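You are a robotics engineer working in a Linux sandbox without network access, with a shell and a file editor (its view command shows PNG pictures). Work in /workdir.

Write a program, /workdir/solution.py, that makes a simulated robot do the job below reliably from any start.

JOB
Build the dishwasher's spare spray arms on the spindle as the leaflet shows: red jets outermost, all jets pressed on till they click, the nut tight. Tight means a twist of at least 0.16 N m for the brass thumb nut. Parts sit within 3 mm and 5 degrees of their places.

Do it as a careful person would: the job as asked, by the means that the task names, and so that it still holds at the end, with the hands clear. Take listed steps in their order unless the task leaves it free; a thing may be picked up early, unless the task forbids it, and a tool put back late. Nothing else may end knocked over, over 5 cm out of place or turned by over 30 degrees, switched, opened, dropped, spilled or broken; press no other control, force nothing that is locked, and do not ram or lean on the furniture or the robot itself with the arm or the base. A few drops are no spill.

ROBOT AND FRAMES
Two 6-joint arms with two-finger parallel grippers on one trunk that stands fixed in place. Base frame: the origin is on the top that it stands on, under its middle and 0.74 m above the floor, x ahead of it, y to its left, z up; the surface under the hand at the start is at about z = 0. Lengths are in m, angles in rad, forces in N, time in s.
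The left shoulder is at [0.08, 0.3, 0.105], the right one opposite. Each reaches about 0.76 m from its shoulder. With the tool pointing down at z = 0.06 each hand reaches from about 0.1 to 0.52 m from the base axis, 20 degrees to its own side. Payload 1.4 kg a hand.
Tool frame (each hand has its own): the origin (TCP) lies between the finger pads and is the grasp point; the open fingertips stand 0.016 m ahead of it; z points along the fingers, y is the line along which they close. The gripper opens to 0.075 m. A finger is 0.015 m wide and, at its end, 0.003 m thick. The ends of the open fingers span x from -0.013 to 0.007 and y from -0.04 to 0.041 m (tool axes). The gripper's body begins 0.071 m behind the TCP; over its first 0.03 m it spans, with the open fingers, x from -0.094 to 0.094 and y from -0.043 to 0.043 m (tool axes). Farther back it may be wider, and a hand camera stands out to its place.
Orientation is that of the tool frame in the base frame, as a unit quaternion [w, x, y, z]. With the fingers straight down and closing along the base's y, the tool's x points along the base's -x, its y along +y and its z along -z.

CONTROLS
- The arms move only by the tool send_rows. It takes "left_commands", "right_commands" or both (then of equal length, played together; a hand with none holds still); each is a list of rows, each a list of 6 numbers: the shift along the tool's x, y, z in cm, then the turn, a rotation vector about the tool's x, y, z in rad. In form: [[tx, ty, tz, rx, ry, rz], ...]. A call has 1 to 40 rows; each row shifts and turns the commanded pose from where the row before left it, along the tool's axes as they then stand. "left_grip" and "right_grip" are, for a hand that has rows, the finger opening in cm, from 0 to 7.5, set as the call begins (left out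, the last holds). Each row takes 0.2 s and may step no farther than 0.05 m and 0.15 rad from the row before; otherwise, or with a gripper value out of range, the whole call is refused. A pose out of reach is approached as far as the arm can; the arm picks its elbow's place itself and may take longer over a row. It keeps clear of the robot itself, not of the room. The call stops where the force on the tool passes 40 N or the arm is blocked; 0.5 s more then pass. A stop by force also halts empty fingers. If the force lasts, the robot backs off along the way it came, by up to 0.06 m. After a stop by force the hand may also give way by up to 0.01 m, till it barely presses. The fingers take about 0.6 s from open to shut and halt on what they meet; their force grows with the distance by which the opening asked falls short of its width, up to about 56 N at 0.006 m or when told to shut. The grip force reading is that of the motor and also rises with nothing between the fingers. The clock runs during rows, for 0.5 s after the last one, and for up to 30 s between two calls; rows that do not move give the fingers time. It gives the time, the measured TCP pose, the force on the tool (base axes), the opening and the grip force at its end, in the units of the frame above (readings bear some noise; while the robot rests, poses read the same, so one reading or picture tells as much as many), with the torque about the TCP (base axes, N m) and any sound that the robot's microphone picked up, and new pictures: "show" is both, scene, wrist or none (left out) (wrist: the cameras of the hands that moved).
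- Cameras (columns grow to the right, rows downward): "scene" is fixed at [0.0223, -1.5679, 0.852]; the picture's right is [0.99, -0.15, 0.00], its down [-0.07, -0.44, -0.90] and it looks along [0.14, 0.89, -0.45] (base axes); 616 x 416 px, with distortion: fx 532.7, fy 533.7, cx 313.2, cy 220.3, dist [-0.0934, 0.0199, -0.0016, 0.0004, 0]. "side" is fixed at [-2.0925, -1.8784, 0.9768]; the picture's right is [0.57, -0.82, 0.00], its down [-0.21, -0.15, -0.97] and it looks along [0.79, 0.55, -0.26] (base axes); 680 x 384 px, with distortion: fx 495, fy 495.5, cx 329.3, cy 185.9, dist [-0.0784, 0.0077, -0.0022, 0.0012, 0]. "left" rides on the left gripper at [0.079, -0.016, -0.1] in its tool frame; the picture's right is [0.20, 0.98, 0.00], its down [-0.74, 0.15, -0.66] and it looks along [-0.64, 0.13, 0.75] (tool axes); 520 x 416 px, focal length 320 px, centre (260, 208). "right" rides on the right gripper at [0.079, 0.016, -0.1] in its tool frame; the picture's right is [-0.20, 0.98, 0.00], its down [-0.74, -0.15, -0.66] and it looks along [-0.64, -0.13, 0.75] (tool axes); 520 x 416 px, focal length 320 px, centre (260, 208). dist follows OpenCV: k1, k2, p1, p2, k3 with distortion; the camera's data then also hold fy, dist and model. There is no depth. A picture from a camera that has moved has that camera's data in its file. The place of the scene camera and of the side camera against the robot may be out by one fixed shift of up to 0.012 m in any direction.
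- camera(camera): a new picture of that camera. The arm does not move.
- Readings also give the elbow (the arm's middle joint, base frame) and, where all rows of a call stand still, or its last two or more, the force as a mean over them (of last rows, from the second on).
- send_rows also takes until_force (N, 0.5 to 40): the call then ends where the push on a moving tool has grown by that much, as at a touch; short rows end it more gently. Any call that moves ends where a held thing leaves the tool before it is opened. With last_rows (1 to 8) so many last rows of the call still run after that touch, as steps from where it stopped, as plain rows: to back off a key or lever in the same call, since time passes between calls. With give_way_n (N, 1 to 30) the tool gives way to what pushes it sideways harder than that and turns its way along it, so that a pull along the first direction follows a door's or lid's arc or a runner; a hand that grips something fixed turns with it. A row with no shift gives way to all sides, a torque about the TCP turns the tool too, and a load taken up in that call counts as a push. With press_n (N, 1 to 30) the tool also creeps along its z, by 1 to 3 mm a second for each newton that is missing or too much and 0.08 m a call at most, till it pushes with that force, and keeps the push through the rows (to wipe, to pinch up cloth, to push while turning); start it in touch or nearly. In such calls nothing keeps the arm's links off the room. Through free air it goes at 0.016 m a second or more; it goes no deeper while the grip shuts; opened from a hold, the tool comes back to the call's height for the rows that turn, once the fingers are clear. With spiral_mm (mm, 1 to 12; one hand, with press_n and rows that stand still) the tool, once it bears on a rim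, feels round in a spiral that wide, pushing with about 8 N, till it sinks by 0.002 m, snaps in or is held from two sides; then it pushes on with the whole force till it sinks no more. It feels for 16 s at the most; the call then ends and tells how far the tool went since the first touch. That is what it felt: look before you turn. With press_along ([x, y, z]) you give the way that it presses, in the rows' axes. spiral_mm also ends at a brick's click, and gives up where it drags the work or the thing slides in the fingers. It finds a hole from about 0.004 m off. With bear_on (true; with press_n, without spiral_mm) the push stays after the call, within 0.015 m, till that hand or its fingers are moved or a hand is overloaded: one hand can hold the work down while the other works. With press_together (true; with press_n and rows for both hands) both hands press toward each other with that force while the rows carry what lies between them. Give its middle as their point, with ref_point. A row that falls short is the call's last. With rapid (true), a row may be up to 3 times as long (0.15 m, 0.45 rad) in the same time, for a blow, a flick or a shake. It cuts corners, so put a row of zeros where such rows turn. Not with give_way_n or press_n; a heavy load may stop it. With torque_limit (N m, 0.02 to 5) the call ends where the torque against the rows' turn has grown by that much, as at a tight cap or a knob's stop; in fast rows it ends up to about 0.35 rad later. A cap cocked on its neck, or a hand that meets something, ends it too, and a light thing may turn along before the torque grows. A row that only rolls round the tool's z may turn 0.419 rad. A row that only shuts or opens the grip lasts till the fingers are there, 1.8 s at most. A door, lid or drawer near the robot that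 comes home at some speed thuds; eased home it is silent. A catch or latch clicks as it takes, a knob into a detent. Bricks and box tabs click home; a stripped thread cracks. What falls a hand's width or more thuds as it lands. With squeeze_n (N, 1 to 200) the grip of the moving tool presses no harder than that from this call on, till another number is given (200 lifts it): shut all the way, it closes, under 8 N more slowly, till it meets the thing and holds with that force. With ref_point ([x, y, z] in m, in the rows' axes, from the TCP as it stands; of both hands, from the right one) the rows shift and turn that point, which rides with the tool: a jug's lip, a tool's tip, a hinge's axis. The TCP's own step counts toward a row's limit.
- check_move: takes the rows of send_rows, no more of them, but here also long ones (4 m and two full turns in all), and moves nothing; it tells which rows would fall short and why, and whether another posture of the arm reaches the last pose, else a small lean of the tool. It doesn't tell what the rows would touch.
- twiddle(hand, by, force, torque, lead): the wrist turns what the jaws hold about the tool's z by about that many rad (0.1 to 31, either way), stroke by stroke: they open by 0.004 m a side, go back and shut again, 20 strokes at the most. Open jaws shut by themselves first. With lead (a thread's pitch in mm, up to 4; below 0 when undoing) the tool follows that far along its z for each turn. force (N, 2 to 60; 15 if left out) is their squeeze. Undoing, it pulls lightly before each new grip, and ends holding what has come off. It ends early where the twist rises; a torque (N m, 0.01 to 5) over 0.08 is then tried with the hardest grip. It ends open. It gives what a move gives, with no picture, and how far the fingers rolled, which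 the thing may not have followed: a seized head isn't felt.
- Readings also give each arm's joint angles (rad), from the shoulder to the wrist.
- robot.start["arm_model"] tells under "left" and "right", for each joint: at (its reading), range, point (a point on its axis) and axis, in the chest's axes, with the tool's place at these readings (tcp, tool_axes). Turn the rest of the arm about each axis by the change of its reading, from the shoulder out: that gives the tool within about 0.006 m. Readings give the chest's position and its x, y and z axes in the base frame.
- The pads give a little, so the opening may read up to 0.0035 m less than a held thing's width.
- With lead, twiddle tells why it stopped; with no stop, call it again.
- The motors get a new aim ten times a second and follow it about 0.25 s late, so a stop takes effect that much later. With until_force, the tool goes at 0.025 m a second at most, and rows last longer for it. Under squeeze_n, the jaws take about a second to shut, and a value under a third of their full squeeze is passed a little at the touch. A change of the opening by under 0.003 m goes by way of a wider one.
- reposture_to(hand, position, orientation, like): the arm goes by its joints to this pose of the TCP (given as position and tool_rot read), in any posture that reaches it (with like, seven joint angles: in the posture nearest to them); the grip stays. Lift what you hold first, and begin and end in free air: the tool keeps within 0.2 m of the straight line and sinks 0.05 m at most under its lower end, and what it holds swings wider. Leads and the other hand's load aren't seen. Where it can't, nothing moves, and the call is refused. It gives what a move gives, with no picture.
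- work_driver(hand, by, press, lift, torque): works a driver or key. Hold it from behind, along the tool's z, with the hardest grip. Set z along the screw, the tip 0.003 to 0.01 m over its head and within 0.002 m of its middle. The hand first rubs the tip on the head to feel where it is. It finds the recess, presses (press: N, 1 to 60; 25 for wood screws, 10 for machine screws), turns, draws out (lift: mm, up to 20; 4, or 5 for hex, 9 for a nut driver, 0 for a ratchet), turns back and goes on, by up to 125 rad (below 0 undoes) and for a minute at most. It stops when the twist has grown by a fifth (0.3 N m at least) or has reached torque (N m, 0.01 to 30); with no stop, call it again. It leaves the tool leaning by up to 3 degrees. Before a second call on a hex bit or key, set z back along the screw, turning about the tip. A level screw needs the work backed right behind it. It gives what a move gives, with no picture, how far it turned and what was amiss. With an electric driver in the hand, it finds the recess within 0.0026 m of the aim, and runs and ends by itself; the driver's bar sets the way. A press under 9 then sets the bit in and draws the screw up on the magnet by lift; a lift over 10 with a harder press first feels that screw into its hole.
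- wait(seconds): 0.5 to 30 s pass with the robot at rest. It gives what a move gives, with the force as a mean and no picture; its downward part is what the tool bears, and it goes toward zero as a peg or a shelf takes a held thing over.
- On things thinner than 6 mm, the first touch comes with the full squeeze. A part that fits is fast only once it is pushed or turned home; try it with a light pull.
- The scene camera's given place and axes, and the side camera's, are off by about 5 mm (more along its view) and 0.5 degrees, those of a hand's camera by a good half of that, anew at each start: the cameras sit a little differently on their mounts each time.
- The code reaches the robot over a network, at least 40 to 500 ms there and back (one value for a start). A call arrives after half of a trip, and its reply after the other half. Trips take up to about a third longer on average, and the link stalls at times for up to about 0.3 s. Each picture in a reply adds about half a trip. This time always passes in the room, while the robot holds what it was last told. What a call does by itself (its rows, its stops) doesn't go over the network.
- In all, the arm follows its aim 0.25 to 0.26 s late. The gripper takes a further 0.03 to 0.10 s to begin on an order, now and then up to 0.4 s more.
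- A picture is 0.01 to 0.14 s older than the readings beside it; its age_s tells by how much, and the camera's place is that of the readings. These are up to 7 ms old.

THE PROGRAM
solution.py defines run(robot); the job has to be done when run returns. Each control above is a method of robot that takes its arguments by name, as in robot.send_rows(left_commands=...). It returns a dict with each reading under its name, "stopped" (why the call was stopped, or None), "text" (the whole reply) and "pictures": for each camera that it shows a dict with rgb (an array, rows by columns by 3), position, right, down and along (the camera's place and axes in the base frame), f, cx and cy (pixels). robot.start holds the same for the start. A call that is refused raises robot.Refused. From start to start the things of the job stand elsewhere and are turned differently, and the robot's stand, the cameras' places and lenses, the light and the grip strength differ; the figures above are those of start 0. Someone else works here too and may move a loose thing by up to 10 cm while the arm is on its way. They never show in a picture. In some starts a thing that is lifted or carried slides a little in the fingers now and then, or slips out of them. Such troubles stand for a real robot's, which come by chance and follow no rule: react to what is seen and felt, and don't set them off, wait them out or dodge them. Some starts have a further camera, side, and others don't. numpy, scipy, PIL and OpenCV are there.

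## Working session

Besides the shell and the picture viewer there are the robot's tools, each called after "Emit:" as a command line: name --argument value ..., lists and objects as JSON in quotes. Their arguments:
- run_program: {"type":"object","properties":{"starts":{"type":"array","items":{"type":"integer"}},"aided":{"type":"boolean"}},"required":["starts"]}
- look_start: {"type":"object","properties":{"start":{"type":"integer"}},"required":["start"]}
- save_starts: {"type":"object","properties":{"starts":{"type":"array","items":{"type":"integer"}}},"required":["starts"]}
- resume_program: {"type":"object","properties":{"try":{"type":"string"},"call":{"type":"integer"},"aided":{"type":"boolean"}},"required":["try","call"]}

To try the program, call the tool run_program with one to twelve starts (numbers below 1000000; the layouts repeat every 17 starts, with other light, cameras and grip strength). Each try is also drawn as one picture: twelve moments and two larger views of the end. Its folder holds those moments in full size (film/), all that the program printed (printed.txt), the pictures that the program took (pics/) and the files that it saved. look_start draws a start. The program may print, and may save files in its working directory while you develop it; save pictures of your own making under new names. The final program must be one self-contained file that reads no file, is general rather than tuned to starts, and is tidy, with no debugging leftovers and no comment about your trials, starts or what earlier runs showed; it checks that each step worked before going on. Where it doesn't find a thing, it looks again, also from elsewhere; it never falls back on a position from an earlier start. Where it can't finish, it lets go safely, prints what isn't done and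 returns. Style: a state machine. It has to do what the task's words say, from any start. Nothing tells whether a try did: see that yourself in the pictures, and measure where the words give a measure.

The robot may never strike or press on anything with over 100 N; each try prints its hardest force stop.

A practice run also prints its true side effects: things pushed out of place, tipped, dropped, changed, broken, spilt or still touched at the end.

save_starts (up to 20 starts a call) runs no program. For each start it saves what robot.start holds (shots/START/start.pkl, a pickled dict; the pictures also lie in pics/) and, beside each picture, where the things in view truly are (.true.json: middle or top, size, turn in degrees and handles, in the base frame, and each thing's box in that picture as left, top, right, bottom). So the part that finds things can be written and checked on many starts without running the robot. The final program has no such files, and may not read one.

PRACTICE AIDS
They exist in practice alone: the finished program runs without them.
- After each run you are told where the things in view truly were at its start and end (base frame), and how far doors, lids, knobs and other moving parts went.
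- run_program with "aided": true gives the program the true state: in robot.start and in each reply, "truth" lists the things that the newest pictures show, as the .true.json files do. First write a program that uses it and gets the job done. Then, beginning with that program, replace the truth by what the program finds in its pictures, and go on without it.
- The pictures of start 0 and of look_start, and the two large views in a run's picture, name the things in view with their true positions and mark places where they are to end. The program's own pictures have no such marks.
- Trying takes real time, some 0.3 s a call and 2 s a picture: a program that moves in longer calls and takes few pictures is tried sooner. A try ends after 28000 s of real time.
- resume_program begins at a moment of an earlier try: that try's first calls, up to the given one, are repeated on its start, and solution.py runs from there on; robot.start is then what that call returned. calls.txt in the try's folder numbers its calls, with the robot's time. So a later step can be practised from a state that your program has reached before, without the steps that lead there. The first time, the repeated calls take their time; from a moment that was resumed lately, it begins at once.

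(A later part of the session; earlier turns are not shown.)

```bash
cd /workdir && cat src/g_job.py
```

```text
# ---------------------------------------------------------------------------- the job

# Joint postures that together show the bench in reach of a hand; the last is out of the other's way.
SURVEY = np.array([
    [0.0, -0.4, 2.0, 1.1, 1.2, -1.3], [0.8, 0.0, 1.7, 1.4, 1.9, -1.6], [0.7, -0.1, 1.8, 1.35, 1.6, 0.0],
    [0.7, -0.6, 2.1, 1.1, 1.9, 1.2], [0.9, 0.4, 1.0, 1.4, 1.9, 0.9], [0.4, 0.4, 1.2, 1.3, 1.4, 1.3],
    [0.4, 0.2, 1.4, 1.4, 1.3, 1.7], [0.7, 0.2, 1.4, 1.3, 1.2, 1.8], [0.6, -0.1, 1.6, 1.4, 1.3, 1.9],
    [0.3, -0.3, 1.9, 1.4, 1.2, 1.5], [-0.2, 0.0, 1.7, 1.3, 1.1, 1.4], [-0.5, 0.4, 1.1, 1.2, 1.2, 1.8],
    [-0.6, 0.2, 1.1, 1.4, 1.2, 1.9], [-0.7, 0.1, 1.4, 1.4, 1.2, 1.8], [-1.1, -0.3, 1.9, 1.4, 1.1, 1.7],
    [-1.0, -0.2, 1.7, 1.4, 1.2, 1.3], [-1.3, -0.4, 2.0, 1.4, 1.3, 1.8], [-1.4, -0.1, 1.8, 1.4, 1.3, 1.0],
    [-0.9, -0.2, 1.8, 1.4, 1.57, 0.0]])
PARK = SURVEY[-1]
JOINT_STEP = 0.14
AWKWARD = 2.5            # a carry that costs more is better made by way of a free spot
# Where a jet is sent till it clicks: height over its seat and shift along the bar. The soft arm makes
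# about 0.5 N of each millimetre. The sweeps find a nipple that was missed; the last steps lift it off again.
PRESSING = np.array([(-2, 0), (-6, 0), (-10, 0), (-14, 0), (-4, 0), (-4, 6), (-4, -6), (-4, 0), (-10, 0), (-16, 0),
                     (-4, 0), (-4, 9), (-4, -9), (-4, 0), (-12, 0), (-18, 0), (-24, 0),
                     (-8, 0), (0, 0), (4, 0), (8, 0), (12, 0)]) * 1e-3


class Stuck(Exception):
    """The job can't go on."""


class Job:
    """The state machine. Each state is a method that returns the next one."""

    def __init__(self, robot):
        self.robot = robot
        self.hands = [Hand(robot, side) for side in ("right", "left")]
        self.bench = Bench(self.hands)
        self.hand = self.hands[0]        # the one at work
        self.window = {}                 # for each hand, a picture masked by its open fingers only
        self.plan = None
        self.hold = None                 # of the part in the hand
        self.cleared = set()             # things that need no moving aside
        self.doubted = []                # places where a hand came and did not see its part
        self.wanted = None               # weights over the bench of where to search
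        self.turning = None
        self.nut_seat = None             # where the hand has to take the nut's foot
        self.lead = np.zeros(3)          # how far the hand is sent beyond it
        self.tight = False
        self.tries = Counter()

    def run(self):
        state = self.survey
        while state is not None:
            try:
                state = state()
            except (Halted, self.robot.Refused) as reason:
                print("stopped:", reason)
                state = self.recover if state != self.give_up else None
            except Stuck as reason:
                print("can't go on:", reason)
                state = self.give_up if state != self.give_up else None
        undone = [kind.name for kind in PARTS if self.bench.missing(kind)] + ["tightening the nut"] * (not self.tight)
        print("not done: " + ", ".join(undone) if undone else "done")

    @property
    def step(self):
        return len(self.bench.stack) + len(self.bench.jets)

    @property
    def nut(self):
        """Where the nut's foot is, on the thread."""
        return self.nut_seat + self.bench.proud * UP

    def count(self, what, most):
        """Counts a try at something, within the present step of the leaflet."""
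        key = what, self.step
        self.tries[key] += 1
        if self.tries[key] > most:
            raise Stuck(f"too many tries at {what}")
        return self.tries[key]

    # -- moving and looking

    def use(self, hand):
        """Makes this the hand at work, with the other one out of its way."""
        if hand is not self.hand:
            self.park()
            self.hand = hand

    def park(self):
        if np.abs(self.hand.aim - PARK).max() > 0.01:
            self.travel(joints=PARK, opening=OPEN)

    def travel(self, pose=None, joints=None, opening=None):
        """Takes the hand up, across, and down to a pose (or to a posture in the open)."""
        hand, obstacles = self.hand, Obstacles(self.bench, self.hand)
        up = column(Body(hand, hand.opening, self.hold), obstacles, *hand.planned(hand.aim), hand.aim)
        body = Body(hand, hand.opening if opening is None else opening, self.hold)
        corners = route(body, obstacles, up[-1], joints if pose is None else column(body, obstacles, *pose)[-1])
        if corners is None:
            raise Halted("no clear way")
        if len(up) > 1:
            hand.glide(up[1:])
        hand.sag = hand.sag / 2
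        legs = [polyline([a, b], JOINT_STEP) for a, b in zip(corners, corners[1:]) if a is not b]
        path = np.vstack([np.vstack([leg, leg[-1]]) for leg in legs])
        hand.follow(path, rest=1, opening=opening)
        hand.anchor()
        if pose is not None and np.linalg.norm(hand.settle(*pose, 0.004, 0.003, tries=2, spacing=0.01)) > 0.012:
            hand.abandon_move()
            hand.anchor()
            raise Halted("the arm strays from its way")

    def held_corners(self):
        position, axes = self.hand.now()
        return None if self.hold is None else position + self.hold.corners() @ axes.T

    def look(self, expected=None):
        shot = self.hand.shot()
        self.bench.observe(shot, self.held_corners(), expected)
        self.bench.adjust(2)
        return shot.locate()

    def look_at(self, points, weights):
        """Takes a picture from where it shows the most of these points."""
        view = plan_view(self.bench, self.window, points, weights, self.count("looking", 60))
        if view is None:
            raise Stuck("no place to look from")
        self.use(view[0])
        self.travel(joints=view[1], opening=OPEN)
        return self.look()

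    def rise(self, opening):
        """Lets go, and goes straight up as far as is needed and possible."""
        hand = self.hand
        hand.grip(opening)
        self.hold = None
        hand.glide(column(Body(hand, opening), Obstacles(self.bench, hand), *hand.planned(hand.aim), hand.aim), 6)

    def measure_hold(self, shot, loose):
        """Corrects the hold by where a picture shows the part. Gives the shift, or None if it doesn't sit as it should."""
        hold, kind = self.hold, self.hold.kind
        position, axes = self.hand.pose(shot.prepare().joints)
        upward, pivot = axes @ hold.axes[:, 2], position + axes @ GRASP_POINT
        top = position + axes @ hold.foot + kind.height * upward
        fitted, quality = trace_part(shot, kind, top, 0.006, upward, 0.03)
        swings = [] if kind.is_jet else [rotation(angle * axes[:, 1]) for angle in (-0.3, 0.3)]
        swung = [trace_part(shot, kind, pivot + turn @ (top - pivot), 0.006, turn @ upward, 0.03)[1] for turn in swings]
        if quality < 0.52 or max(swung, default=0) > quality + 0.03:
            return None
        shift = shot.shift_onto(shot.project(fitted), top, loose)
        hold.foot = hold.foot + shift @ axes
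        hold.foot[1] = np.clip(hold.foot[1], -0.0008, 0.0008)
        if kind.is_arm:
            yaw = hold.yaw(axes)
            found, score = bar_yaw(shot, kind, top + shift, yaw + np.radians(np.arange(-20, 20, 0.4)))
            if score > 0.4:
                hold.axes = hold.axes @ rotation((found - yaw) * UP)
        return shift

    def sight_goal(self, shot):
        """Where the held part's foot has to go, as this hand sees it from close by."""
        bench, goal = self.bench, self.plan.goal
        if goal.nipple:
            (arm, distance), top = goal.nipple, bench.nipple(*goal.nipple)
            pixel, swing = find_nipple(shot, arm, top), 15 * distance * level(bench.yaws[arm] + np.pi / 2)
            return top - NIPPLE * UP + (0 if pixel is None else shot.shift_onto(pixel, top, swing))
        foot, last = bench.axis(self.hold.kind.seat), bench.spindle.sightings[-1]
        if last.joints is not shot.joints:
            return foot
        return foot + shot.shift_onto(last.bearing * shot.focal + shot.centre, bench.spindle.top + last.lift * UP)

    def holding(self):
        """Whether the fingers are as far apart as the planned hold has them."""
        return -0.004 < self.hand.opening - self.plan.hold.width < 0.002

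    def held_foot(self):
        position, axes = self.hand.now()
        return position + axes @ self.hold.foot

    def over_goal(self, height, offset=0.0):
        """The tool's pose that has the held part's foot this far above its goal."""
        return self.hold.tool_pose(self.plan.goal.foot + height * UP + offset, self.plan.place_yaw)

    def rub(self, height, radius):
        """Sends the held part round its goal in a widening spiral, so that its hole finds what it bears on."""
        shares = np.linspace(0, 1, 32)[1:]
        offsets = radius * shares[:, None] * level(5 * np.pi * shares)
        self.hand.glide(self.hand.solve(*self.over_goal(height, offsets), self.hand.aim)[0])

    # -- states: finding out

    def survey(self):
        self.count("the survey", 3)
        for hand in self.hands:
            if np.abs(hand.aim - hand.chain.home).max() < 0.05:
                lifts = hand.now()[0] + np.array([[0, 0, 0.02], [0, 0, 0.04], [-0.01, 0, 0.06]])
                hand.follow(hand.solve(lifts, tool_axes(0.0, np.array([0.05, 0.2, 0.35])), hand.joints)[0])
                hand.anchor()
        self.hands[1].follow(polyline([self.hands[1].aim, PARK], JOINT_STEP))
        shots = []
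        for hand in self.hands:
            for posture in SURVEY:
                hand.follow(polyline([hand.aim, posture], JOINT_STEP), rest=2)
                shots.append(hand.shot())
            self.window[hand] = copy(shots[-1]).prepare()
            self.window[hand].clear = cv2.erode(self.window[hand].clear, np.ones((41, 41)), borderValue=0)
        return self.choose if self.bench.survey(shots) else self.survey

    def search(self):
        """Looks where a part is most likely to be, and wherever no picture has shown the bench yet."""
        points = self.bench.axis(0) + BENCH_GRID
        if self.wanted is None:
            self.wanted = self.bench.unseen + 0.02
            if self.doubted:
                self.wanted += 4 * np.exp(-(np.linalg.norm((points - self.doubted[-1])[:, :2], axis=1) / 0.1) ** 2)
            self.wanted *= (np.min([np.linalg.norm(points - h.chain.shoulder, axis=1) for h in self.hands], 0) < 0.66) & \
                (points[:, 0] > 0.03)
        shot = self.look_at(points, self.wanted)
        self.wanted *= np.where(shot.shows(points), 0.15, 1)
        self.wanted *= np.where(replace(self.window[self.hand], place=shot.place, axes=shot.axes).shows(points), 0.6, 1)
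        return self.choose

    def choose(self):
        """Decides what comes next."""
        bench = self.bench
        kind = next((kind for kind in PARTS if bench.missing(kind)), None)
        if kind is None:
            return self.inspect if self.tight else self.reach_nut
        if not bench.loose(kind):
            return self.search
        if kind is WIDE and any(len(bench.loose(k)) < bench.missing(k) for k in PARTS) and self.tries["stocktaking"] < 8:
            self.tries["stocktaking"] += 1
            return self.search
        self.wanted = None
        self.count("the " + kind.name, 40)
        if kind is WIDE and self.plan_clearing():
            return self.fetch
        tolerance = 0.035 if kind in (BUSH, NUT) else 0.15
        astray = [arm for arm in bench.yaws if abs(bench.astray(arm)) > tolerance and self.tries[arm, kind] < 4]
        later = bench.foreseen(kind) if astray else bench
        self.plan = plan_fitting(later, bench.loose(kind)[:bench.missing(kind)], goals_for(later, kind))
        leaning = bench.leans(self.plan.thing)
        if self.plan.cost > AWKWARD or leaning:
            relay = plan_relay(bench, self.plan.thing, self.plan.goal.nipple)
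            if relay is not None and (relay.cost < self.plan.cost or leaning):
                self.plan = relay
                return self.fetch
        if self.plan.cost == np.inf:
            yaws = plan_unblocking(bench, [self.plan.thing])
            if yaws is None:
                raise Stuck(f"no hand can get at the {kind.name}")
            self.turning = max(((arm, yaws[arm] - bench.yaws[arm]) for arm in yaws), key=lambda turn: abs(turn[1]))
            return self.turn_arm
        if astray:
            self.tries[astray[0], kind] += 1
            self.turning = astray[0], bench.astray(astray[0])
            return self.turn_arm
        return self.fetch

    def plan_clearing(self):
        """Plans to move aside a part that the arms would hinder once they are on. False if there is none."""
        for kind in PARTS[PARTS.index(WIDE) + 1:]:
            later = self.bench.foreseen(kind)
            things = [thing for thing in self.bench.loose(kind)[:kind.count] if thing not in self.cleared]
            plans = carries(later, things, goals_for(later, kind)) if things else {}
            for thing in things:
                cost = min(plan.cost for plan in plans.values() if plan.thing is thing)
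                self.plan = plan_relay(self.bench, thing) if cost > AWKWARD else None
                if self.plan is not None and self.plan.cost < cost + 1:
                    return True
                self.cleared.add(thing)
        return False

    # -- states: carrying

    def fetch(self):
        """Goes above the part, and makes sure that it still lies there."""
        plan, thing = self.plan, self.plan.thing
        self.use(plan.hand)
        top, yaw = thing.top.copy(), thing.yaw
        self.travel(plan.hold.tool_pose(thing.foot + HOVER * UP, plan.pick_yaw), opening=plan.opening)
        shot = self.look(thing)
        if not thing.seen_in(shot.joints) and all(np.linalg.norm(top - place) > 0.01 for place in self.doubted):
            print(f"the {thing.kind.name} isn't where it was")
            self.doubted.append(top)
            self.bench.strike_off(thing)
            return self.choose
        joints = self.hand.solve(*plan.hold.tool_pose(thing.foot, plan.pick_yaw))[0]
        clear = Obstacles(self.bench, self.hand, thing).clearance(*Body(self.hand, plan.opening).at(joints))
        if np.linalg.norm(thing.top - top) > 0.005 or abs(wrap(thing.yaw - yaw, np.pi)) > 0.1 or clear < 0.001:
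            return self.choose
        return self.grasp

    def grasp(self):
        hand, plan, thing = self.hand, self.plan, self.plan.thing
        position, axes = plan.hold.tool_pose(thing.foot, plan.pick_yaw)
        hand.settle(position + (thing.kind.height - thing.kind.grip + 0.002) * UP, axes, 0.002, 0.003, tries=2)
        arrived = hand.settle(position, axes, 0.0012, 0.0012, tries=4)[2] < 0.004
        position, axes = hand.now()
        if arrived:
            hand.grip(0)
        self.bench.strike_off(thing)
        if not self.holding():
            print(f"the fingers didn't get the {thing.kind.name}")
            self.doubted.append(thing.top)
            self.rise(plan.opening)
            self.look()
            return self.choose
        self.hold = replace(plan.hold, foot=(thing.foot - position) @ axes * [1, 0, 1],
                            axes=axes.T @ rotation(plan.pick_yaw * UP))
        self.measure_hold(hand.shot(), 0.8 * UP)
        return self.carry

    def carry(self):
        """Brings the part above its goal, and looks at both."""
        self.count("carrying", 30)
        plan, kind = self.plan, self.hold.kind
        if plan.goal.nipple:
            plan.goal.foot = self.bench.nipple(*plan.goal.nipple) - NIPPLE * UP
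        cost, plan.place_yaw = place_options(self.bench, self.hand, [self.hold], plan.goal)[0]
        if cost == np.inf:
            return self.find_spot
        planned = plan.goal.foot
        self.travel(self.over_goal(plan.goal.hover))
        shot = self.look()
        if not self.holding():
            return self.recover
        shift = self.measure_hold(shot, 2 * UP)
        if plan.goal.aside:
            return self.put_down
        if shift is None:
            print(f"the {kind.name} has shifted in the fingers")
            return self.find_spot
        plan.goal.foot = self.sight_goal(shot)
        if np.linalg.norm(plan.goal.foot - planned) > 0.01:
            return self.carry
        return self.press if kind.is_jet else self.start_nut if kind is NUT else self.thread

    def find_spot(self):
        """The part can't be fitted as it is held, so it is to be put down."""
        for spot in free_spots(self.bench, self.hold.kind):
            if place_options(self.bench, self.hand, [self.hold], spot)[0][0] < np.inf:
                self.plan.goal = spot
                return self.carry
        raise Stuck("no free spot on the mat")

    def put_down(self):
        kind, foot = self.hold.kind, self.plan.goal.foot
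        self.hand.settle(*self.over_goal(0.0), 0.003, 0.0012, tries=2, spacing=0.004)
        self.rise(2 * kind.radius + ROOMY)
        self.look()
        if all(np.linalg.norm(thing.foot - foot) > 0.02 for thing in self.bench.loose(kind)):
            self.doubted.append(foot)
        return self.choose

    # -- states: fitting

    def thread(self):
        """Lowers a part over the spindle's tip and shoulder to its seat."""
        hand, kind, bench = self.hand, self.hold.kind, self.bench
        hand.settle(*self.over_goal(SPINDLE_TIP + 0.004 - kind.seat), 0.001, 0.003)
        for height in (0.102 - kind.seat, 0.092 - kind.seat, 0.003):
            for radius in (0.0, 0.004, 0.007):
                sag = hand.sag
                if radius:
                    self.rub(height - 0.002, radius)
                if hand.settle(*self.over_goal(height), 0.002, 0.003, tries=2)[2] < 0.004:
                    break
                hand.sag = sag
            else:
                print(f"the {kind.name} doesn't slide down")
                return self.back_off("threading")
        if not self.holding():
            return self.recover
        bench.stack.append(kind)
        if kind.is_arm:
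            bench.yaws[kind] = self.plan.place_yaw
        self.rise(2 * kind.radius + ROOMY)
        return self.check_stack

    def back_off(self, what):
        """Lifts a part that didn't go on, for another try; each second time, it is put down and gripped anew."""
        self.hand.glide(self.hand.line(*self.over_goal(self.plan.goal.hover), 0.005))
        return self.carry if self.count(what, 11) % 2 else self.find_spot

    def check_stack(self):
        """Makes sure by a picture that the last part sits on the spindle."""
        bench, shot = self.bench, self.look()
        top = bench.axis(bench.stack_sections()[-1][2])
        for _ in range(3):
            if bench.spindle.seen_in(shot.joints):
                return self.choose
            shot = self.look_at(circle(top, 0.02, count=8)[0] + 0.01 * UP, np.ones(8))
        if not bench.spindle.seen_in(shot.joints):
            print(f"the {bench.stack[-1].name} isn't on the spindle")
            bench.yaws.pop(bench.stack.pop(), None)
            self.tight = False
            self.doubted.append(top)
        return self.choose

    def press(self):
        """Presses a jet onto its nipple till it clicks."""
        hand, kind, goal = self.hand, self.hold.kind, self.plan.goal
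        along = level(self.bench.yaws[goal.nipple[0]])
        hand.heard.clear()
        hand.settle(*self.over_goal(NIPPLE + 0.003), 0.001, 0.002)
        for height, shift in PRESSING:
            if not hand.hears("snap"):
                hand.glide(hand.line(*self.over_goal(height, shift * along), 0.002), calming=3)
        if not hand.hears("snap"):
            print(f"the {kind.name} didn't click")
            return self.back_off("pressing")
        self.bench.jets[goal.nipple] = kind
        position, axes = hand.now()
        hand.glide(hand.line(position - max((self.held_foot() - goal.foot)[2], 0) * UP, axes, 0.005))
        self.rise(2 * kind.radius + ROOMY)
        self.look()
        return self.choose

    def turn_arm(self):
        """Turns an arm on the spindle, with a finger on each side of its bar."""
        bench, (arm, angle) = self.bench, self.turning
        self.count("turning the arms", 20)
        for angle in np.clip(angle, -0.8, 0.8) * np.array([1, 0.5, 0.25]):
            if (found := plan_turn(bench, arm, angle)) is not None:
                break
        else:
            print(f"no hand can turn the {arm.name} just now")
            return self.choose
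        (hand, hold), target, foot = found, bench.yaws[arm] + angle, bench.axis(arm.seat)
        self.use(hand)
        planned, width = bench.yaws[arm], 2 * arm.half_width
        self.travel(hold.tool_pose(foot + 0.03 * UP, planned), opening=width + ROOMY)
        self.look()
        if abs(bench.yaws[arm] - planned) > 0.06:
            return self.choose
        hand.settle(*hold.tool_pose(foot, bench.yaws[arm]), 0.002, 0.002, tries=2)
        arc = np.linspace(bench.yaws[arm], target, int(abs(angle) / 0.04) + 3)
        hand.glide(hand.solve(*hold.tool_pose(foot, np.r_[[arc[0]] * 3, arc]), hand.aim)[0], opening=width + 0.002)
        hand.settle(*hold.tool_pose(foot, target), 0.001, 0.003, tries=2)
        bench.yaws[arm] = target
        self.rise(width + ROOMY)
        self.look()
        return self.choose

    def nut_arc(self, hold, foot, turn):
        """Joint waypoints that take the hand round the nut, to this far clockwise from a stroke's beginning."""
        done = wrap(self.plan.place_yaw - hold.yaw(self.hand.planned(self.hand.aim)[1]))
        turns = np.linspace(done, turn, int(abs(turn - done) / 0.12) + 2)[1:]
        return self.hand.solve(*hold.tool_pose(foot, self.plan.place_yaw - turns))[0]

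    def start_nut(self):
        """Presses the nut lightly on the spindle's tip, and turns it till the thread takes it."""
        hand, foot, on_tip = self.hand, self.plan.goal.foot, SPINDLE_TIP - NUT.seat

        def sunk():
            return (self.held_foot() - foot)[2] < on_tip - 0.002

        hand.settle(*self.over_goal(on_tip + 0.004), 0.0008, 0.002)
        for radius in (0.0, 0.004, 0.007):
            if radius:
                self.rub(on_tip - 0.009, radius)
            hand.glide(hand.line(*self.over_goal(on_tip - 0.009), 0.002), calming=3)
            if sunk():
                break
        hand.follow(self.nut_arc(self.hold, foot + (on_tip - 0.013) * UP, YAWS[STROKE]), rest=1)
        if not sunk():
            print("the thread didn't take the nut")
            hand.follow(self.nut_arc(self.hold, foot + (on_tip - 0.004) * UP, -0.1))
            return self.back_off("starting the nut")
        self.nut_seat = foot + (self.held_foot() - foot) * [0.5, 0.5, 0]
        self.bench.stack.append(NUT)
        self.bench.proud = NUT_CATCHES - NUT.seat
        self.hold = None
        hand.glide(hand.line(*hand.now(), 0.005))
        return self.screw

    def reach_nut(self):
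        """Brings the open fingers round the nut on its thread again."""
        plan = self.plan
        self.use(plan.hand)
        self.travel(plan.hold.tool_pose(self.nut + 0.02 * UP, plan.place_yaw), opening=2 * NUT.radius + ROOMY)
        self.hand.settle(*plan.hold.tool_pose(self.nut, plan.place_yaw))
        return self.screw

    def regrip_nut(self):
        """Opens, goes back to a stroke's beginning, and learns how far the hand trails on that way."""
        hand, hold = self.hand, self.plan.hold
        hand.follow(np.vstack([[hand.aim] * 3, self.nut_arc(hold, self.nut + self.lead, 0.0)]), rest=1,
                    opening=2 * NUT.radius + ROOMY)
        position, axes = hand.now()
        miss = position + axes @ hold.foot - self.nut
        self.lead = np.clip(self.lead - 0.4 * miss, -0.005, 0.005)
        if np.abs(miss).max() > 0.003:
            sag = hand.sag
            hand.settle(*hold.tool_pose(self.nut, self.plan.place_yaw), 0.0025, 0.002)
            hand.sag = sag
        return miss

    def screw(self):
        """Runs the nut down by one stroke, with a grip that slips when it bears."""
        hand = self.hand
        self.count("screwing the nut down", 45)
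        self.bench.proud = max(0.0, self.bench.proud - NUT_PITCH * YAWS[STROKE] / (2 * np.pi))
        self.regrip_nut()
        stroke = self.nut_arc(self.plan.hold, self.nut, YAWS[STROKE])
        hand.follow(np.vstack([[hand.aim] * 5, stroke]), rest=1, opening=0, squeeze_n=35)
        if not self.holding():
            raise Halted("the fingers lost the nut")
        return self.tighten if hand.twist > 0.24 else self.screw

    def tighten(self):
        """Turns the nut on with the full grip, a little at a time, till the twist is well over what is asked."""
        self.regrip_nut()
        self.hand.grip(0)
        for turn in np.arange(0.055, 1.1, 0.055):
            self.hand.follow(self.nut_arc(self.plan.hold, self.nut, turn), rest=2)
            if self.hand.twist > 0.45:
                self.tight, self.bench.proud = True, 0.0
                self.rise(2 * NUT.radius + ROOMY)
                return self.check_stack
        return self.screw

    # -- states: ending

    def inspect(self):
        """A last look at how the arms stand."""
        bench = self.bench
        for arm in bench.yaws:
            for _ in range(3):
                if arm not in bench.arms_seen:
                    self.look_at(np.array([bench.nipple(arm, d) + 0.012 * UP for d in arm.nipples]), np.ones(len(arm.nipples)))
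            if abs(bench.astray(arm)) > 0.02 and self.tries[arm, None] < 4:
                self.tries[arm, None] += 1
                self.turning = arm, bench.astray(arm)
                return self.turn_arm
        self.park()
        return None

    def recover(self):
        """After a stop or a slip: finds out what the hand holds, and goes on from there."""
        self.count("recovering", 10)
        if self.bench.spindle is None:
            return self.survey
        self.hand.sag = np.zeros(6)
        if self.hold is not None and self.holding():
            return self.carry
        if self.hold is not None:
            print(f"the {self.hold.kind.name} has slipped from the fingers")
            self.doubted.append(self.held_foot())
        self.rise(min(OPEN, max(self.hand.opening + SNUG, 0.045 if NUT in self.bench.stack else 0.03)))
        if NUT in self.bench.stack:
            return self.check_stack
        self.look()
        return self.choose

    def give_up(self):
        """Puts down what the hand holds, and takes it clear."""
        self.tries.clear()
        if self.hold is not None:
            self.find_spot()
            self.carry()
            self.put_down()
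        if self.bench.spindle is not None:
            self.rise(min(OPEN, self.hand.opening + SNUG))
            self.park()
        return None


def run(robot):
    Job(robot).run()
```

```bash
cd /workdir && cat src/e_bench.py
```

```text
# ---------------------------------------------------------------------------- the map of the bench

# The work place, measured from the spindle: the leaflet on its easel, the wall, and the
# stretch of bench between the neighbouring kits.
LEAFLET_FOOT, LEAFLET_HALF_WIDTH, LEAFLET_HEIGHT, LEAFLET_LEAN = 0.149, 0.213, 0.27, np.radians(29)
WALL = 0.355
OWN_STRETCH = (-0.535, 0.385)
# Their room, as blocks that are open to the back: front, right, left, height and lean of the front.
NEIGHBOURS = ((-0.18, 0.395, 9, 0.07, 0), (-0.14, 0.57, 9, 0.14, 0), (0.149, 0.51, 9, 0.27, LEAFLET_LEAN),
              (-0.3, -9, -0.56, 0.12, 0), (0.06, -9, -0.58, 0.27, LEAFLET_LEAN))
BENCH_GRID = np.array(list(product(np.arange(-0.36, 0.34, 0.02), np.arange(-0.52, 0.38, 0.02), [0.015])))
MAT_GRID = np.stack(np.meshgrid(np.arange(-125, 126), np.arange(-225, 226), 0, indexing="ij"), -1)[:, :, 0] * 0.002
PIXELS = 320                     # about the focal length: turns bearings into pixels


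@dataclass(eq=False)
class Sighting:
    """The middle of a thing's top (or a point `lift` above it) in one picture."""
    kind: Kind
    hand: Hand
    joints: np.ndarray
    bearing: np.ndarray
    quality: float
    yaw: float = 0.0
    lift: float = 0.0

    @classmethod
    def of(cls, shot, kind, pixel, quality, yaw=0.0, lift=0.0):
        return cls(kind, shot.hand, shot.joints, (pixel - shot.centre) / shot.focal, quality, yaw, lift)

    def at_height(self, z):
        place, axes = self.hand.camera(self.joints)
        ray = axes @ [*self.bearing, 1]
        return place + ray * (z - place[2]) / min(ray[2], -1e-3)


@dataclass(eq=False)
class Thing:
    """A loose part, or the spindle."""
    kind: Kind
    top: np.ndarray
    yaw: float = 0.0
    sightings: list = field(default_factory=list)
    misses: int = 0

    @property
    def foot(self):
        return self.top - self.kind.height * UP

    @property
    def present(self):
        return self.misses < min(2, len(self.sightings))

    @property
    def score(self):
        return sum(sighting.quality for sighting in self.sightings)

    def seen_in(self, joints):
        return any(sighting.joints is joints for sighting in self.sightings)

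    def overlaps(self, other):
        least = 0.025 if self.kind is other.kind else 0.7 * (self.kind.radius + other.kind.radius)
        return np.linalg.norm((self.top - other.top)[:2]) < least


def part_corners(kind, foot, axes):
    """Points on a part's outside; `axes` has its bar's direction first and its axis last."""
    rim = kind.radius * level(np.linspace(0, 2 * np.pi, 12, endpoint=False))
    points = [rim, rim + kind.height * UP]
    if kind.is_arm:
        length = np.linspace(-kind.half_length, kind.half_length, 25)
        points.append(list(product(length, (-kind.half_width, kind.half_width), (0, kind.height))))
    return foot + np.concatenate(points) @ axes.T


class Bench:
    """Where everything is. Each picture also refines the calibration of the hand that took it."""

    def __init__(self, hands):
        self.hands = hands
        self.things = []
        self.fingertips = {}
        self.spindle = None
        self.mat = None
        self.stack = []          # the kinds that are on the spindle, from the lowest
        self.proud = 0.0         # how far the nut still stands above its seat
        self.yaws = {}           # of the arms on the spindle
        self.jets = {}           # (arm, nipple): the kind of jet that is on it
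        self.arms_seen = []      # the arms on the spindle that the last picture showed
        self.unseen = np.ones(len(BENCH_GRID))

    # -- what is known

    def axis(self, z):
        return np.array([*self.spindle.top[:2], z])

    def stack_sections(self):
        """The parts on the spindle as cylinders: radius, from, to."""
        feet = [kind.seat + self.proud * (kind is NUT) for kind in self.stack]
        return [(kind.radius, foot, foot + kind.height) for kind, foot in zip(self.stack, feet)]

    def nipple(self, arm, distance, yaw=None):
        """The top of a nipple of an arm on the spindle."""
        return self.axis(arm.seat + arm.height) + distance * level(self.yaws[arm] if yaw is None else yaw)

    def loose(self, kind=None):
        """The loose parts, the surest first. Of two that overlap, only the surer one counts."""
        kept = []
        for thing in sorted((t for t in self.things if t.present), key=lambda t: (t.misses, -t.score)):
            if not any(thing.overlaps(other) for other in kept):
                kept.append(thing)
        return [t for t in kept if t.kind is not SPINDLE and kind in (None, t.kind)]

    def strike_off(self, thing):
        """A thing is gone from its place, and so are any doubles of it."""
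        for other in self.things:
            if other.overlaps(thing) and other is not self.spindle:
                other.misses = np.inf

    def missing(self, kind):
        """How many of this kind are still to be built in."""
        return kind.count - (self.stack + list(self.jets.values())).count(kind)

    def astray(self, arm):
        """The turn that would bring an arm on the spindle to the leaflet's direction."""
        return wrap(WANTED_YAW[arm] - self.yaws[arm], np.pi)

    def foreseen(self, kind):
        """The bench as it should be when this kind's turn has come."""
        later = copy(self)
        earlier = PARTS[:PARTS.index(kind)]
        later.things = [thing for thing in self.things if thing.kind not in earlier]
        later.stack = [k for k in earlier if not k.is_jet]
        later.yaws = {k: self.yaws[k] + self.astray(k) if k in self.yaws else WANTED_YAW[k] for k in earlier if k.is_arm}
        later.jets = {**self.jets, **{place: k for k in earlier if k.is_jet for place in JET_PLACES[k]}}
        return later

    def inside_mat(self, point):
        """How far this point lies within the mat, and the way across the nearest edge."""
        gaps = np.r_[point[:2] - self.mat[0], self.mat[1] - point[:2]]
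        return gaps.min(), gaps.argmin() * np.pi / 2

    def leans(self, thing):
        """Whether a small part stands aslant, half on the mat's edge."""
        return not thing.kind.is_arm and -thing.kind.radius - 0.001 < self.inside_mat(thing.top)[0] < 0.0015

    def support(self, thing):
        """The height that a thing's foot should have where it lies, and the doubt of that."""
        if thing.kind is SPINDLE:
            return MAT, 0.0002
        if self.mat is None:
            return 0.002, 0.002
        if thing.kind.is_arm:
            ends = [self.inside_mat(thing.top + side * thing.kind.half_length * level(thing.yaw))[0] for side in (-1, 0, 1)]
            lies_on, lies_off = ends[1] > 0.004, max(ends) < -0.02
        else:
            inside = self.inside_mat(thing.top)[0]
            lies_on, lies_off = inside > 0.003, inside < -thing.kind.radius - 0.003
        return (MAT, 0.0003) if lies_on else (0.0, 0.0003) if lies_off else (0.002, 0.0012)

    # -- taking in pictures

    def detect(self, shot, held=None, expected=None):
        """All sightings in one picture. It is left masked by what hides the bench."""
        shot.prepare()
        if held is not None:
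            shot.hide(held)
        kinds, found = [RING, WIDE, BUSH, THIN, NUT], []
        if self.spindle is None:
            kinds.append(SPINDLE)
        else:
            found += self.sight_spindle(shot)
            self.track_arms(shot)
            self.hide_spindle(shot, 0.0)
            self.hide_arms_and_leaflet(shot)
            kinds = [kind for kind in kinds if kind not in self.stack]
        seeds = [(t.kind, t.top) for t in self.things if t.present and t.kind in kinds and shot.sees(shot.project(t.top))]
        for kind, top, _ in round_candidates(shot, kinds):
            if not any(k is kind and np.linalg.norm(shot.project(top) - shot.project(t)) < 3 for k, t in seeds):
                seeds.append((kind, top))
        fits = [(kind, find_round(shot, kind, top, expected is not None and top is expected.top)) for kind, top in seeds]
        taken = []
        for kind, (pixel, quality, yaw) in sorted(((k, f) for k, f in fits if f), key=lambda fit: -fit[1][1]):
            if all(np.linalg.norm(pixel - other) > 10 for other in taken):
                taken.append(pixel)
                found.append(Sighting.of(shot, kind, pixel, quality, yaw))
        return found + [Sighting.of(shot, kind, pixel, 0.8) for kind, pixel, _ in find_jets(shot)]

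    def sight_spindle(self, shot):
        """The spindle, by its base or by the uppermost part on it."""
        sections = [*SPINDLE_SECTIONS[:2], *self.stack_sections()]
        points, tangents = outline(shot, self.axis(0), sections + [(0.0067, sections[-1][2], 0.099)])
        low, high = (0.0, 0.03) if not self.stack else (sections[-1][1] + 0.004, sections[-1][2] + 1e-4)
        chosen = (points[:, 2] > low) & (points[:, 2] < high)
        anchor = self.axis(0.012 if not self.stack else high)
        fitted, quality = trace(shot, points[chosen], tangents[chosen], anchor, 0.004, 0.02)
        if quality < 0.55 or shot.steepness(anchor) < 0.4:
            return []
        return [Sighting.of(shot, SPINDLE, shot.project(fitted), quality, lift=anchor[2] - self.spindle.top[2])]

    def track_arms(self, shot):
        """The arms turn freely on the spindle, so every picture of them tells their yaw anew."""
        self.arms_seen = []
        for arm, yaw in reversed(self.yaws.items()):
            top = self.axis(arm.seat + arm.height)
            self.hide_spindle(shot, arm.seat + 0.001)
            for span in (10, 90):
                found, score = bar_yaw(shot, arm, top, yaw + np.radians(np.arange(-span, span, span / 90 + 0.2)))
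                change = abs(found - yaw)
                apart = all(abs(wrap(found - other, np.pi)) > 0.3 for k, other in self.yaws.items() if k is not arm)
                if score > min(0.44 + 1.2 * change, 0.6) and change < np.radians(span - 1) and (span == 10 or apart):
                    self.yaws[arm] = found
                    self.arms_seen.append(arm)
                    break

    def hide_spindle(self, shot, above):
        """Masks the spindle and the hubs on it, from this height up."""
        for radius, low, high in [*SPINDLE_SECTIONS[1:], *self.stack_sections()]:
            if high > above:
                shot.hide(np.vstack([circle(self.axis(z), radius + 0.001, count=12)[0] for z in (max(low, above), high)]))

    def hide_arms_and_leaflet(self, shot):
        across, up = np.meshgrid(np.linspace(-1, 1, 9) * LEAFLET_HALF_WIDTH, np.linspace(0, LEAFLET_HEIGHT, 9))
        shot.hide(self.axis(0) + np.stack([LEAFLET_FOOT + up * np.tan(LEAFLET_LEAN), across, up], -1).reshape(-1, 3))
        for arm, yaw in self.yaws.items():
            corners = product(np.linspace(-1, 1, 13) * arm.half_length, np.array([-1, 1]) * (arm.half_width + 0.005),
                              (arm.seat, arm.seat + arm.height + 0.008))
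            shot.hide(self.axis(0) + np.array(list(corners)) @ rotation(yaw * UP).T)

    def note(self, sighting, gate):
        """Books a sighting with the nearest thing of its kind, or as a new thing."""
        if sighting.kind is SPINDLE and self.spindle is not None:
            self.spindle.sightings.append(sighting)
            return
        top = sighting.at_height(sighting.kind.height + 0.002)
        if self.spindle is not None:
            x, y, _ = top - self.spindle.top
            if x > WALL or not OWN_STRETCH[0] < y < OWN_STRETCH[1]:
                return
        near = [(np.linalg.norm(sighting.at_height(t.top[2]) - t.top), t) for t in self.things
                if t.kind is sighting.kind and t.misses < np.inf and not t.seen_in(sighting.joints)]
        distance, thing = min(near, key=lambda pair: pair[0], default=(np.inf, None))
        if distance > gate:
            thing = Thing(sighting.kind, top)
            self.things.append(thing)
        thing.sightings.append(sighting)
        thing.misses = 0
        thing.top[:2] += (sighting.at_height(thing.top[2]) - thing.top)[:2] / len(thing.sightings)
        yaws = np.array([s.yaw for s in thing.sightings[-9:]])
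        thing.yaw = yaws[::-1][np.abs(wrap(yaws[::-1, None] - yaws, np.pi)).sum(1).argmin()]

    def observe(self, shot, held=None, expected=None):
        """Books what a picture shows, and what it should have shown but doesn't."""
        for sighting in self.detect(shot, held, expected):
            top = sighting.at_height(0.015)
            self.note(sighting, 0.003 + 0.009 * np.linalg.norm(top - shot.place) / max(shot.steepness(top), 0.3))
        for thing in self.loose():
            if shot.shows(circle(thing.top, thing.kind.radius + 0.01)[0]).all() and not thing.seen_in(shot.joints):
                thing.misses += 1
        self.unseen[shot.shows(self.axis(0) + BENCH_GRID)] *= 0.2

    def survey(self, shots):
        """Builds the map from the first pictures. True if they show the spindle."""
        for hand in self.hands:
            self.fingertips[hand] = find_fingertips([s for s in shots if s.hand is hand])
            if self.fingertips[hand] is not None:
                self.fingertips[hand] = (self.fingertips[hand] - shots[0].centre) / shots[0].focal
        self.things, sightings = [], []
        for shot in shots:
            sightings += self.detect(shot)
            shot.forget()
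        for gate, with_jets in ((0.09, False), (0.04, False), (0.02, True), (0.012, True), (0.008, True)):
            self.things = []
            for sighting in sorted(sightings, key=lambda s: -s.quality):
                if with_jets or not sighting.kind.is_jet:
                    self.note(sighting, gate)
            self.adjust(5, looseness=gate / 0.006)
        self.spindle = max((t for t in self.things if t.kind is SPINDLE), key=lambda t: t.score, default=None)
        if self.spindle is None or len(self.spindle.sightings) < 3:
            self.spindle = None
            return False
        self.things, self.spindle.sightings = [self.spindle], []
        votes = 0
        for shot in shots:
            self.observe(shot)
            votes = votes + self.mat_votes(shot)
            shot.forget()
        self.fit_mat(votes)
        self.adjust(4)
        return True

    def mat_votes(self, shot):
        points = self.axis(MAT) + MAT_GRID
        pixels = shot.project(points)
        return (shot.sees(pixels) & (shot.steepness(points) > 0.6)) * np.where(is_mat(sample(shot.rgb, pixels)), 3, -1)

    def fit_mat(self, votes):
        """The mat's edges: going out from the spindle, where the votes for its colour end."""
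        edges = []
        for profile in (votes[:, 75:-75].sum(1), votes[75:-75].sum(0)):
            middle = len(profile) // 2
            edges.append([-np.cumsum(profile[middle::-1]).argmax() - 0.5, np.cumsum(profile[middle:]).argmax() + 0.5])
        self.mat = self.spindle.top[:2] + 0.002 * np.array(edges).T

    # -- least squares over all sightings

    def hand_misfit(self, hand, error, joints, points, bearings):
        """How badly a calibration explains a hand's sightings (in pixels), its fingertips and its first pose."""
        place, axes = hand.camera(joints, error)
        local = np.einsum("ni,nij->nj", points - place, axes)
        misfit = PIXELS * (local[:, :2] / local[:, 2:] - bearings)
        home = hand.chain.home
        priors = [error / ERROR_SPREAD, (hand.pose(home + hand.bending(home), error)[0] - hand.chain.tcp) / 0.003]
        if self.fingertips.get(hand) is not None:
            mount, turn = hand.camera_in_tool(error)
            tips = (FINGERTIPS - mount) @ turn
            priors.append(2 * PIXELS * (tips[:, :2] / tips[:, 2:] - self.fingertips[hand]).ravel())
        slopes = PIXELS * (axes[:, :, :2].swapaxes(1, 2) - local[:, :2, None] / local[:, 2:, None] * axes[:, None, :, 2])
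        return misfit, np.concatenate(priors), slopes / local[:, 2:, None]

    def adjust(self, rounds, looseness=1.0):
        """Fits both hands' calibrations and all things' places to all sightings."""
        things, size = [t for t in self.things if t.sightings], len(ERROR_SPREAD)
        first = size * len(self.hands)
        for _ in range(rounds):
            normal, right = np.diag(np.r_[np.zeros(first), np.full(3 * len(things), 100.0)]), np.zeros(first + 3 * len(things))
            for i, thing in enumerate(things):
                height, doubt = self.support(thing)
                normal[first + 3 * i + 2, first + 3 * i + 2] += doubt ** -2
                right[first + 3 * i + 2] += (height - thing.foot[2]) * doubt ** -2
            for h, hand in enumerate(self.hands):
                own = [(i, s) for i, thing in enumerate(things) for s in thing.sightings if s.hand is hand]
                data = (np.reshape([s.joints for _, s in own], (-1, 6)),
                        np.reshape([things[i].top + s.lift * UP for i, s in own], (-1, 3)),
                        np.reshape([s.bearing for _, s in own], (-1, 2)))
                misfit, priors, slopes = self.hand_misfit(hand, hand.error, *data)
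                spread = looseness * np.array([0.6 if s.kind.is_jet else 1.0 for _, s in own])[:, None]
                weight = 1 / np.sqrt(spread ** 2 + 0.3 * (misfit ** 2).sum(1, keepdims=True))
                values = np.r_[(misfit * weight).ravel(), priors]
                matrix = np.zeros((len(values), len(right)))
                for j, nudge in enumerate(1e-6 * np.eye(size)):
                    other, other_priors, _ = self.hand_misfit(hand, hand.error + nudge, *data)
                    matrix[:, size * h + j] = 1e6 * (np.r_[(other * weight).ravel(), other_priors] - values)
                for n, (i, _) in enumerate(own):
                    matrix[2 * n:2 * n + 2, first + 3 * i:first + 3 * i + 3] = slopes[n] * weight[n]
                normal += matrix.T @ matrix
                right -= matrix.T @ values
            step = np.linalg.solve(normal, right)
            for h, hand in enumerate(self.hands):
                hand.error = hand.error + step[size * h:size * (h + 1)]
            for thing, shift in zip(things, step[first:].reshape(-1, 3)):
                thing.top = thing.top + shift
```

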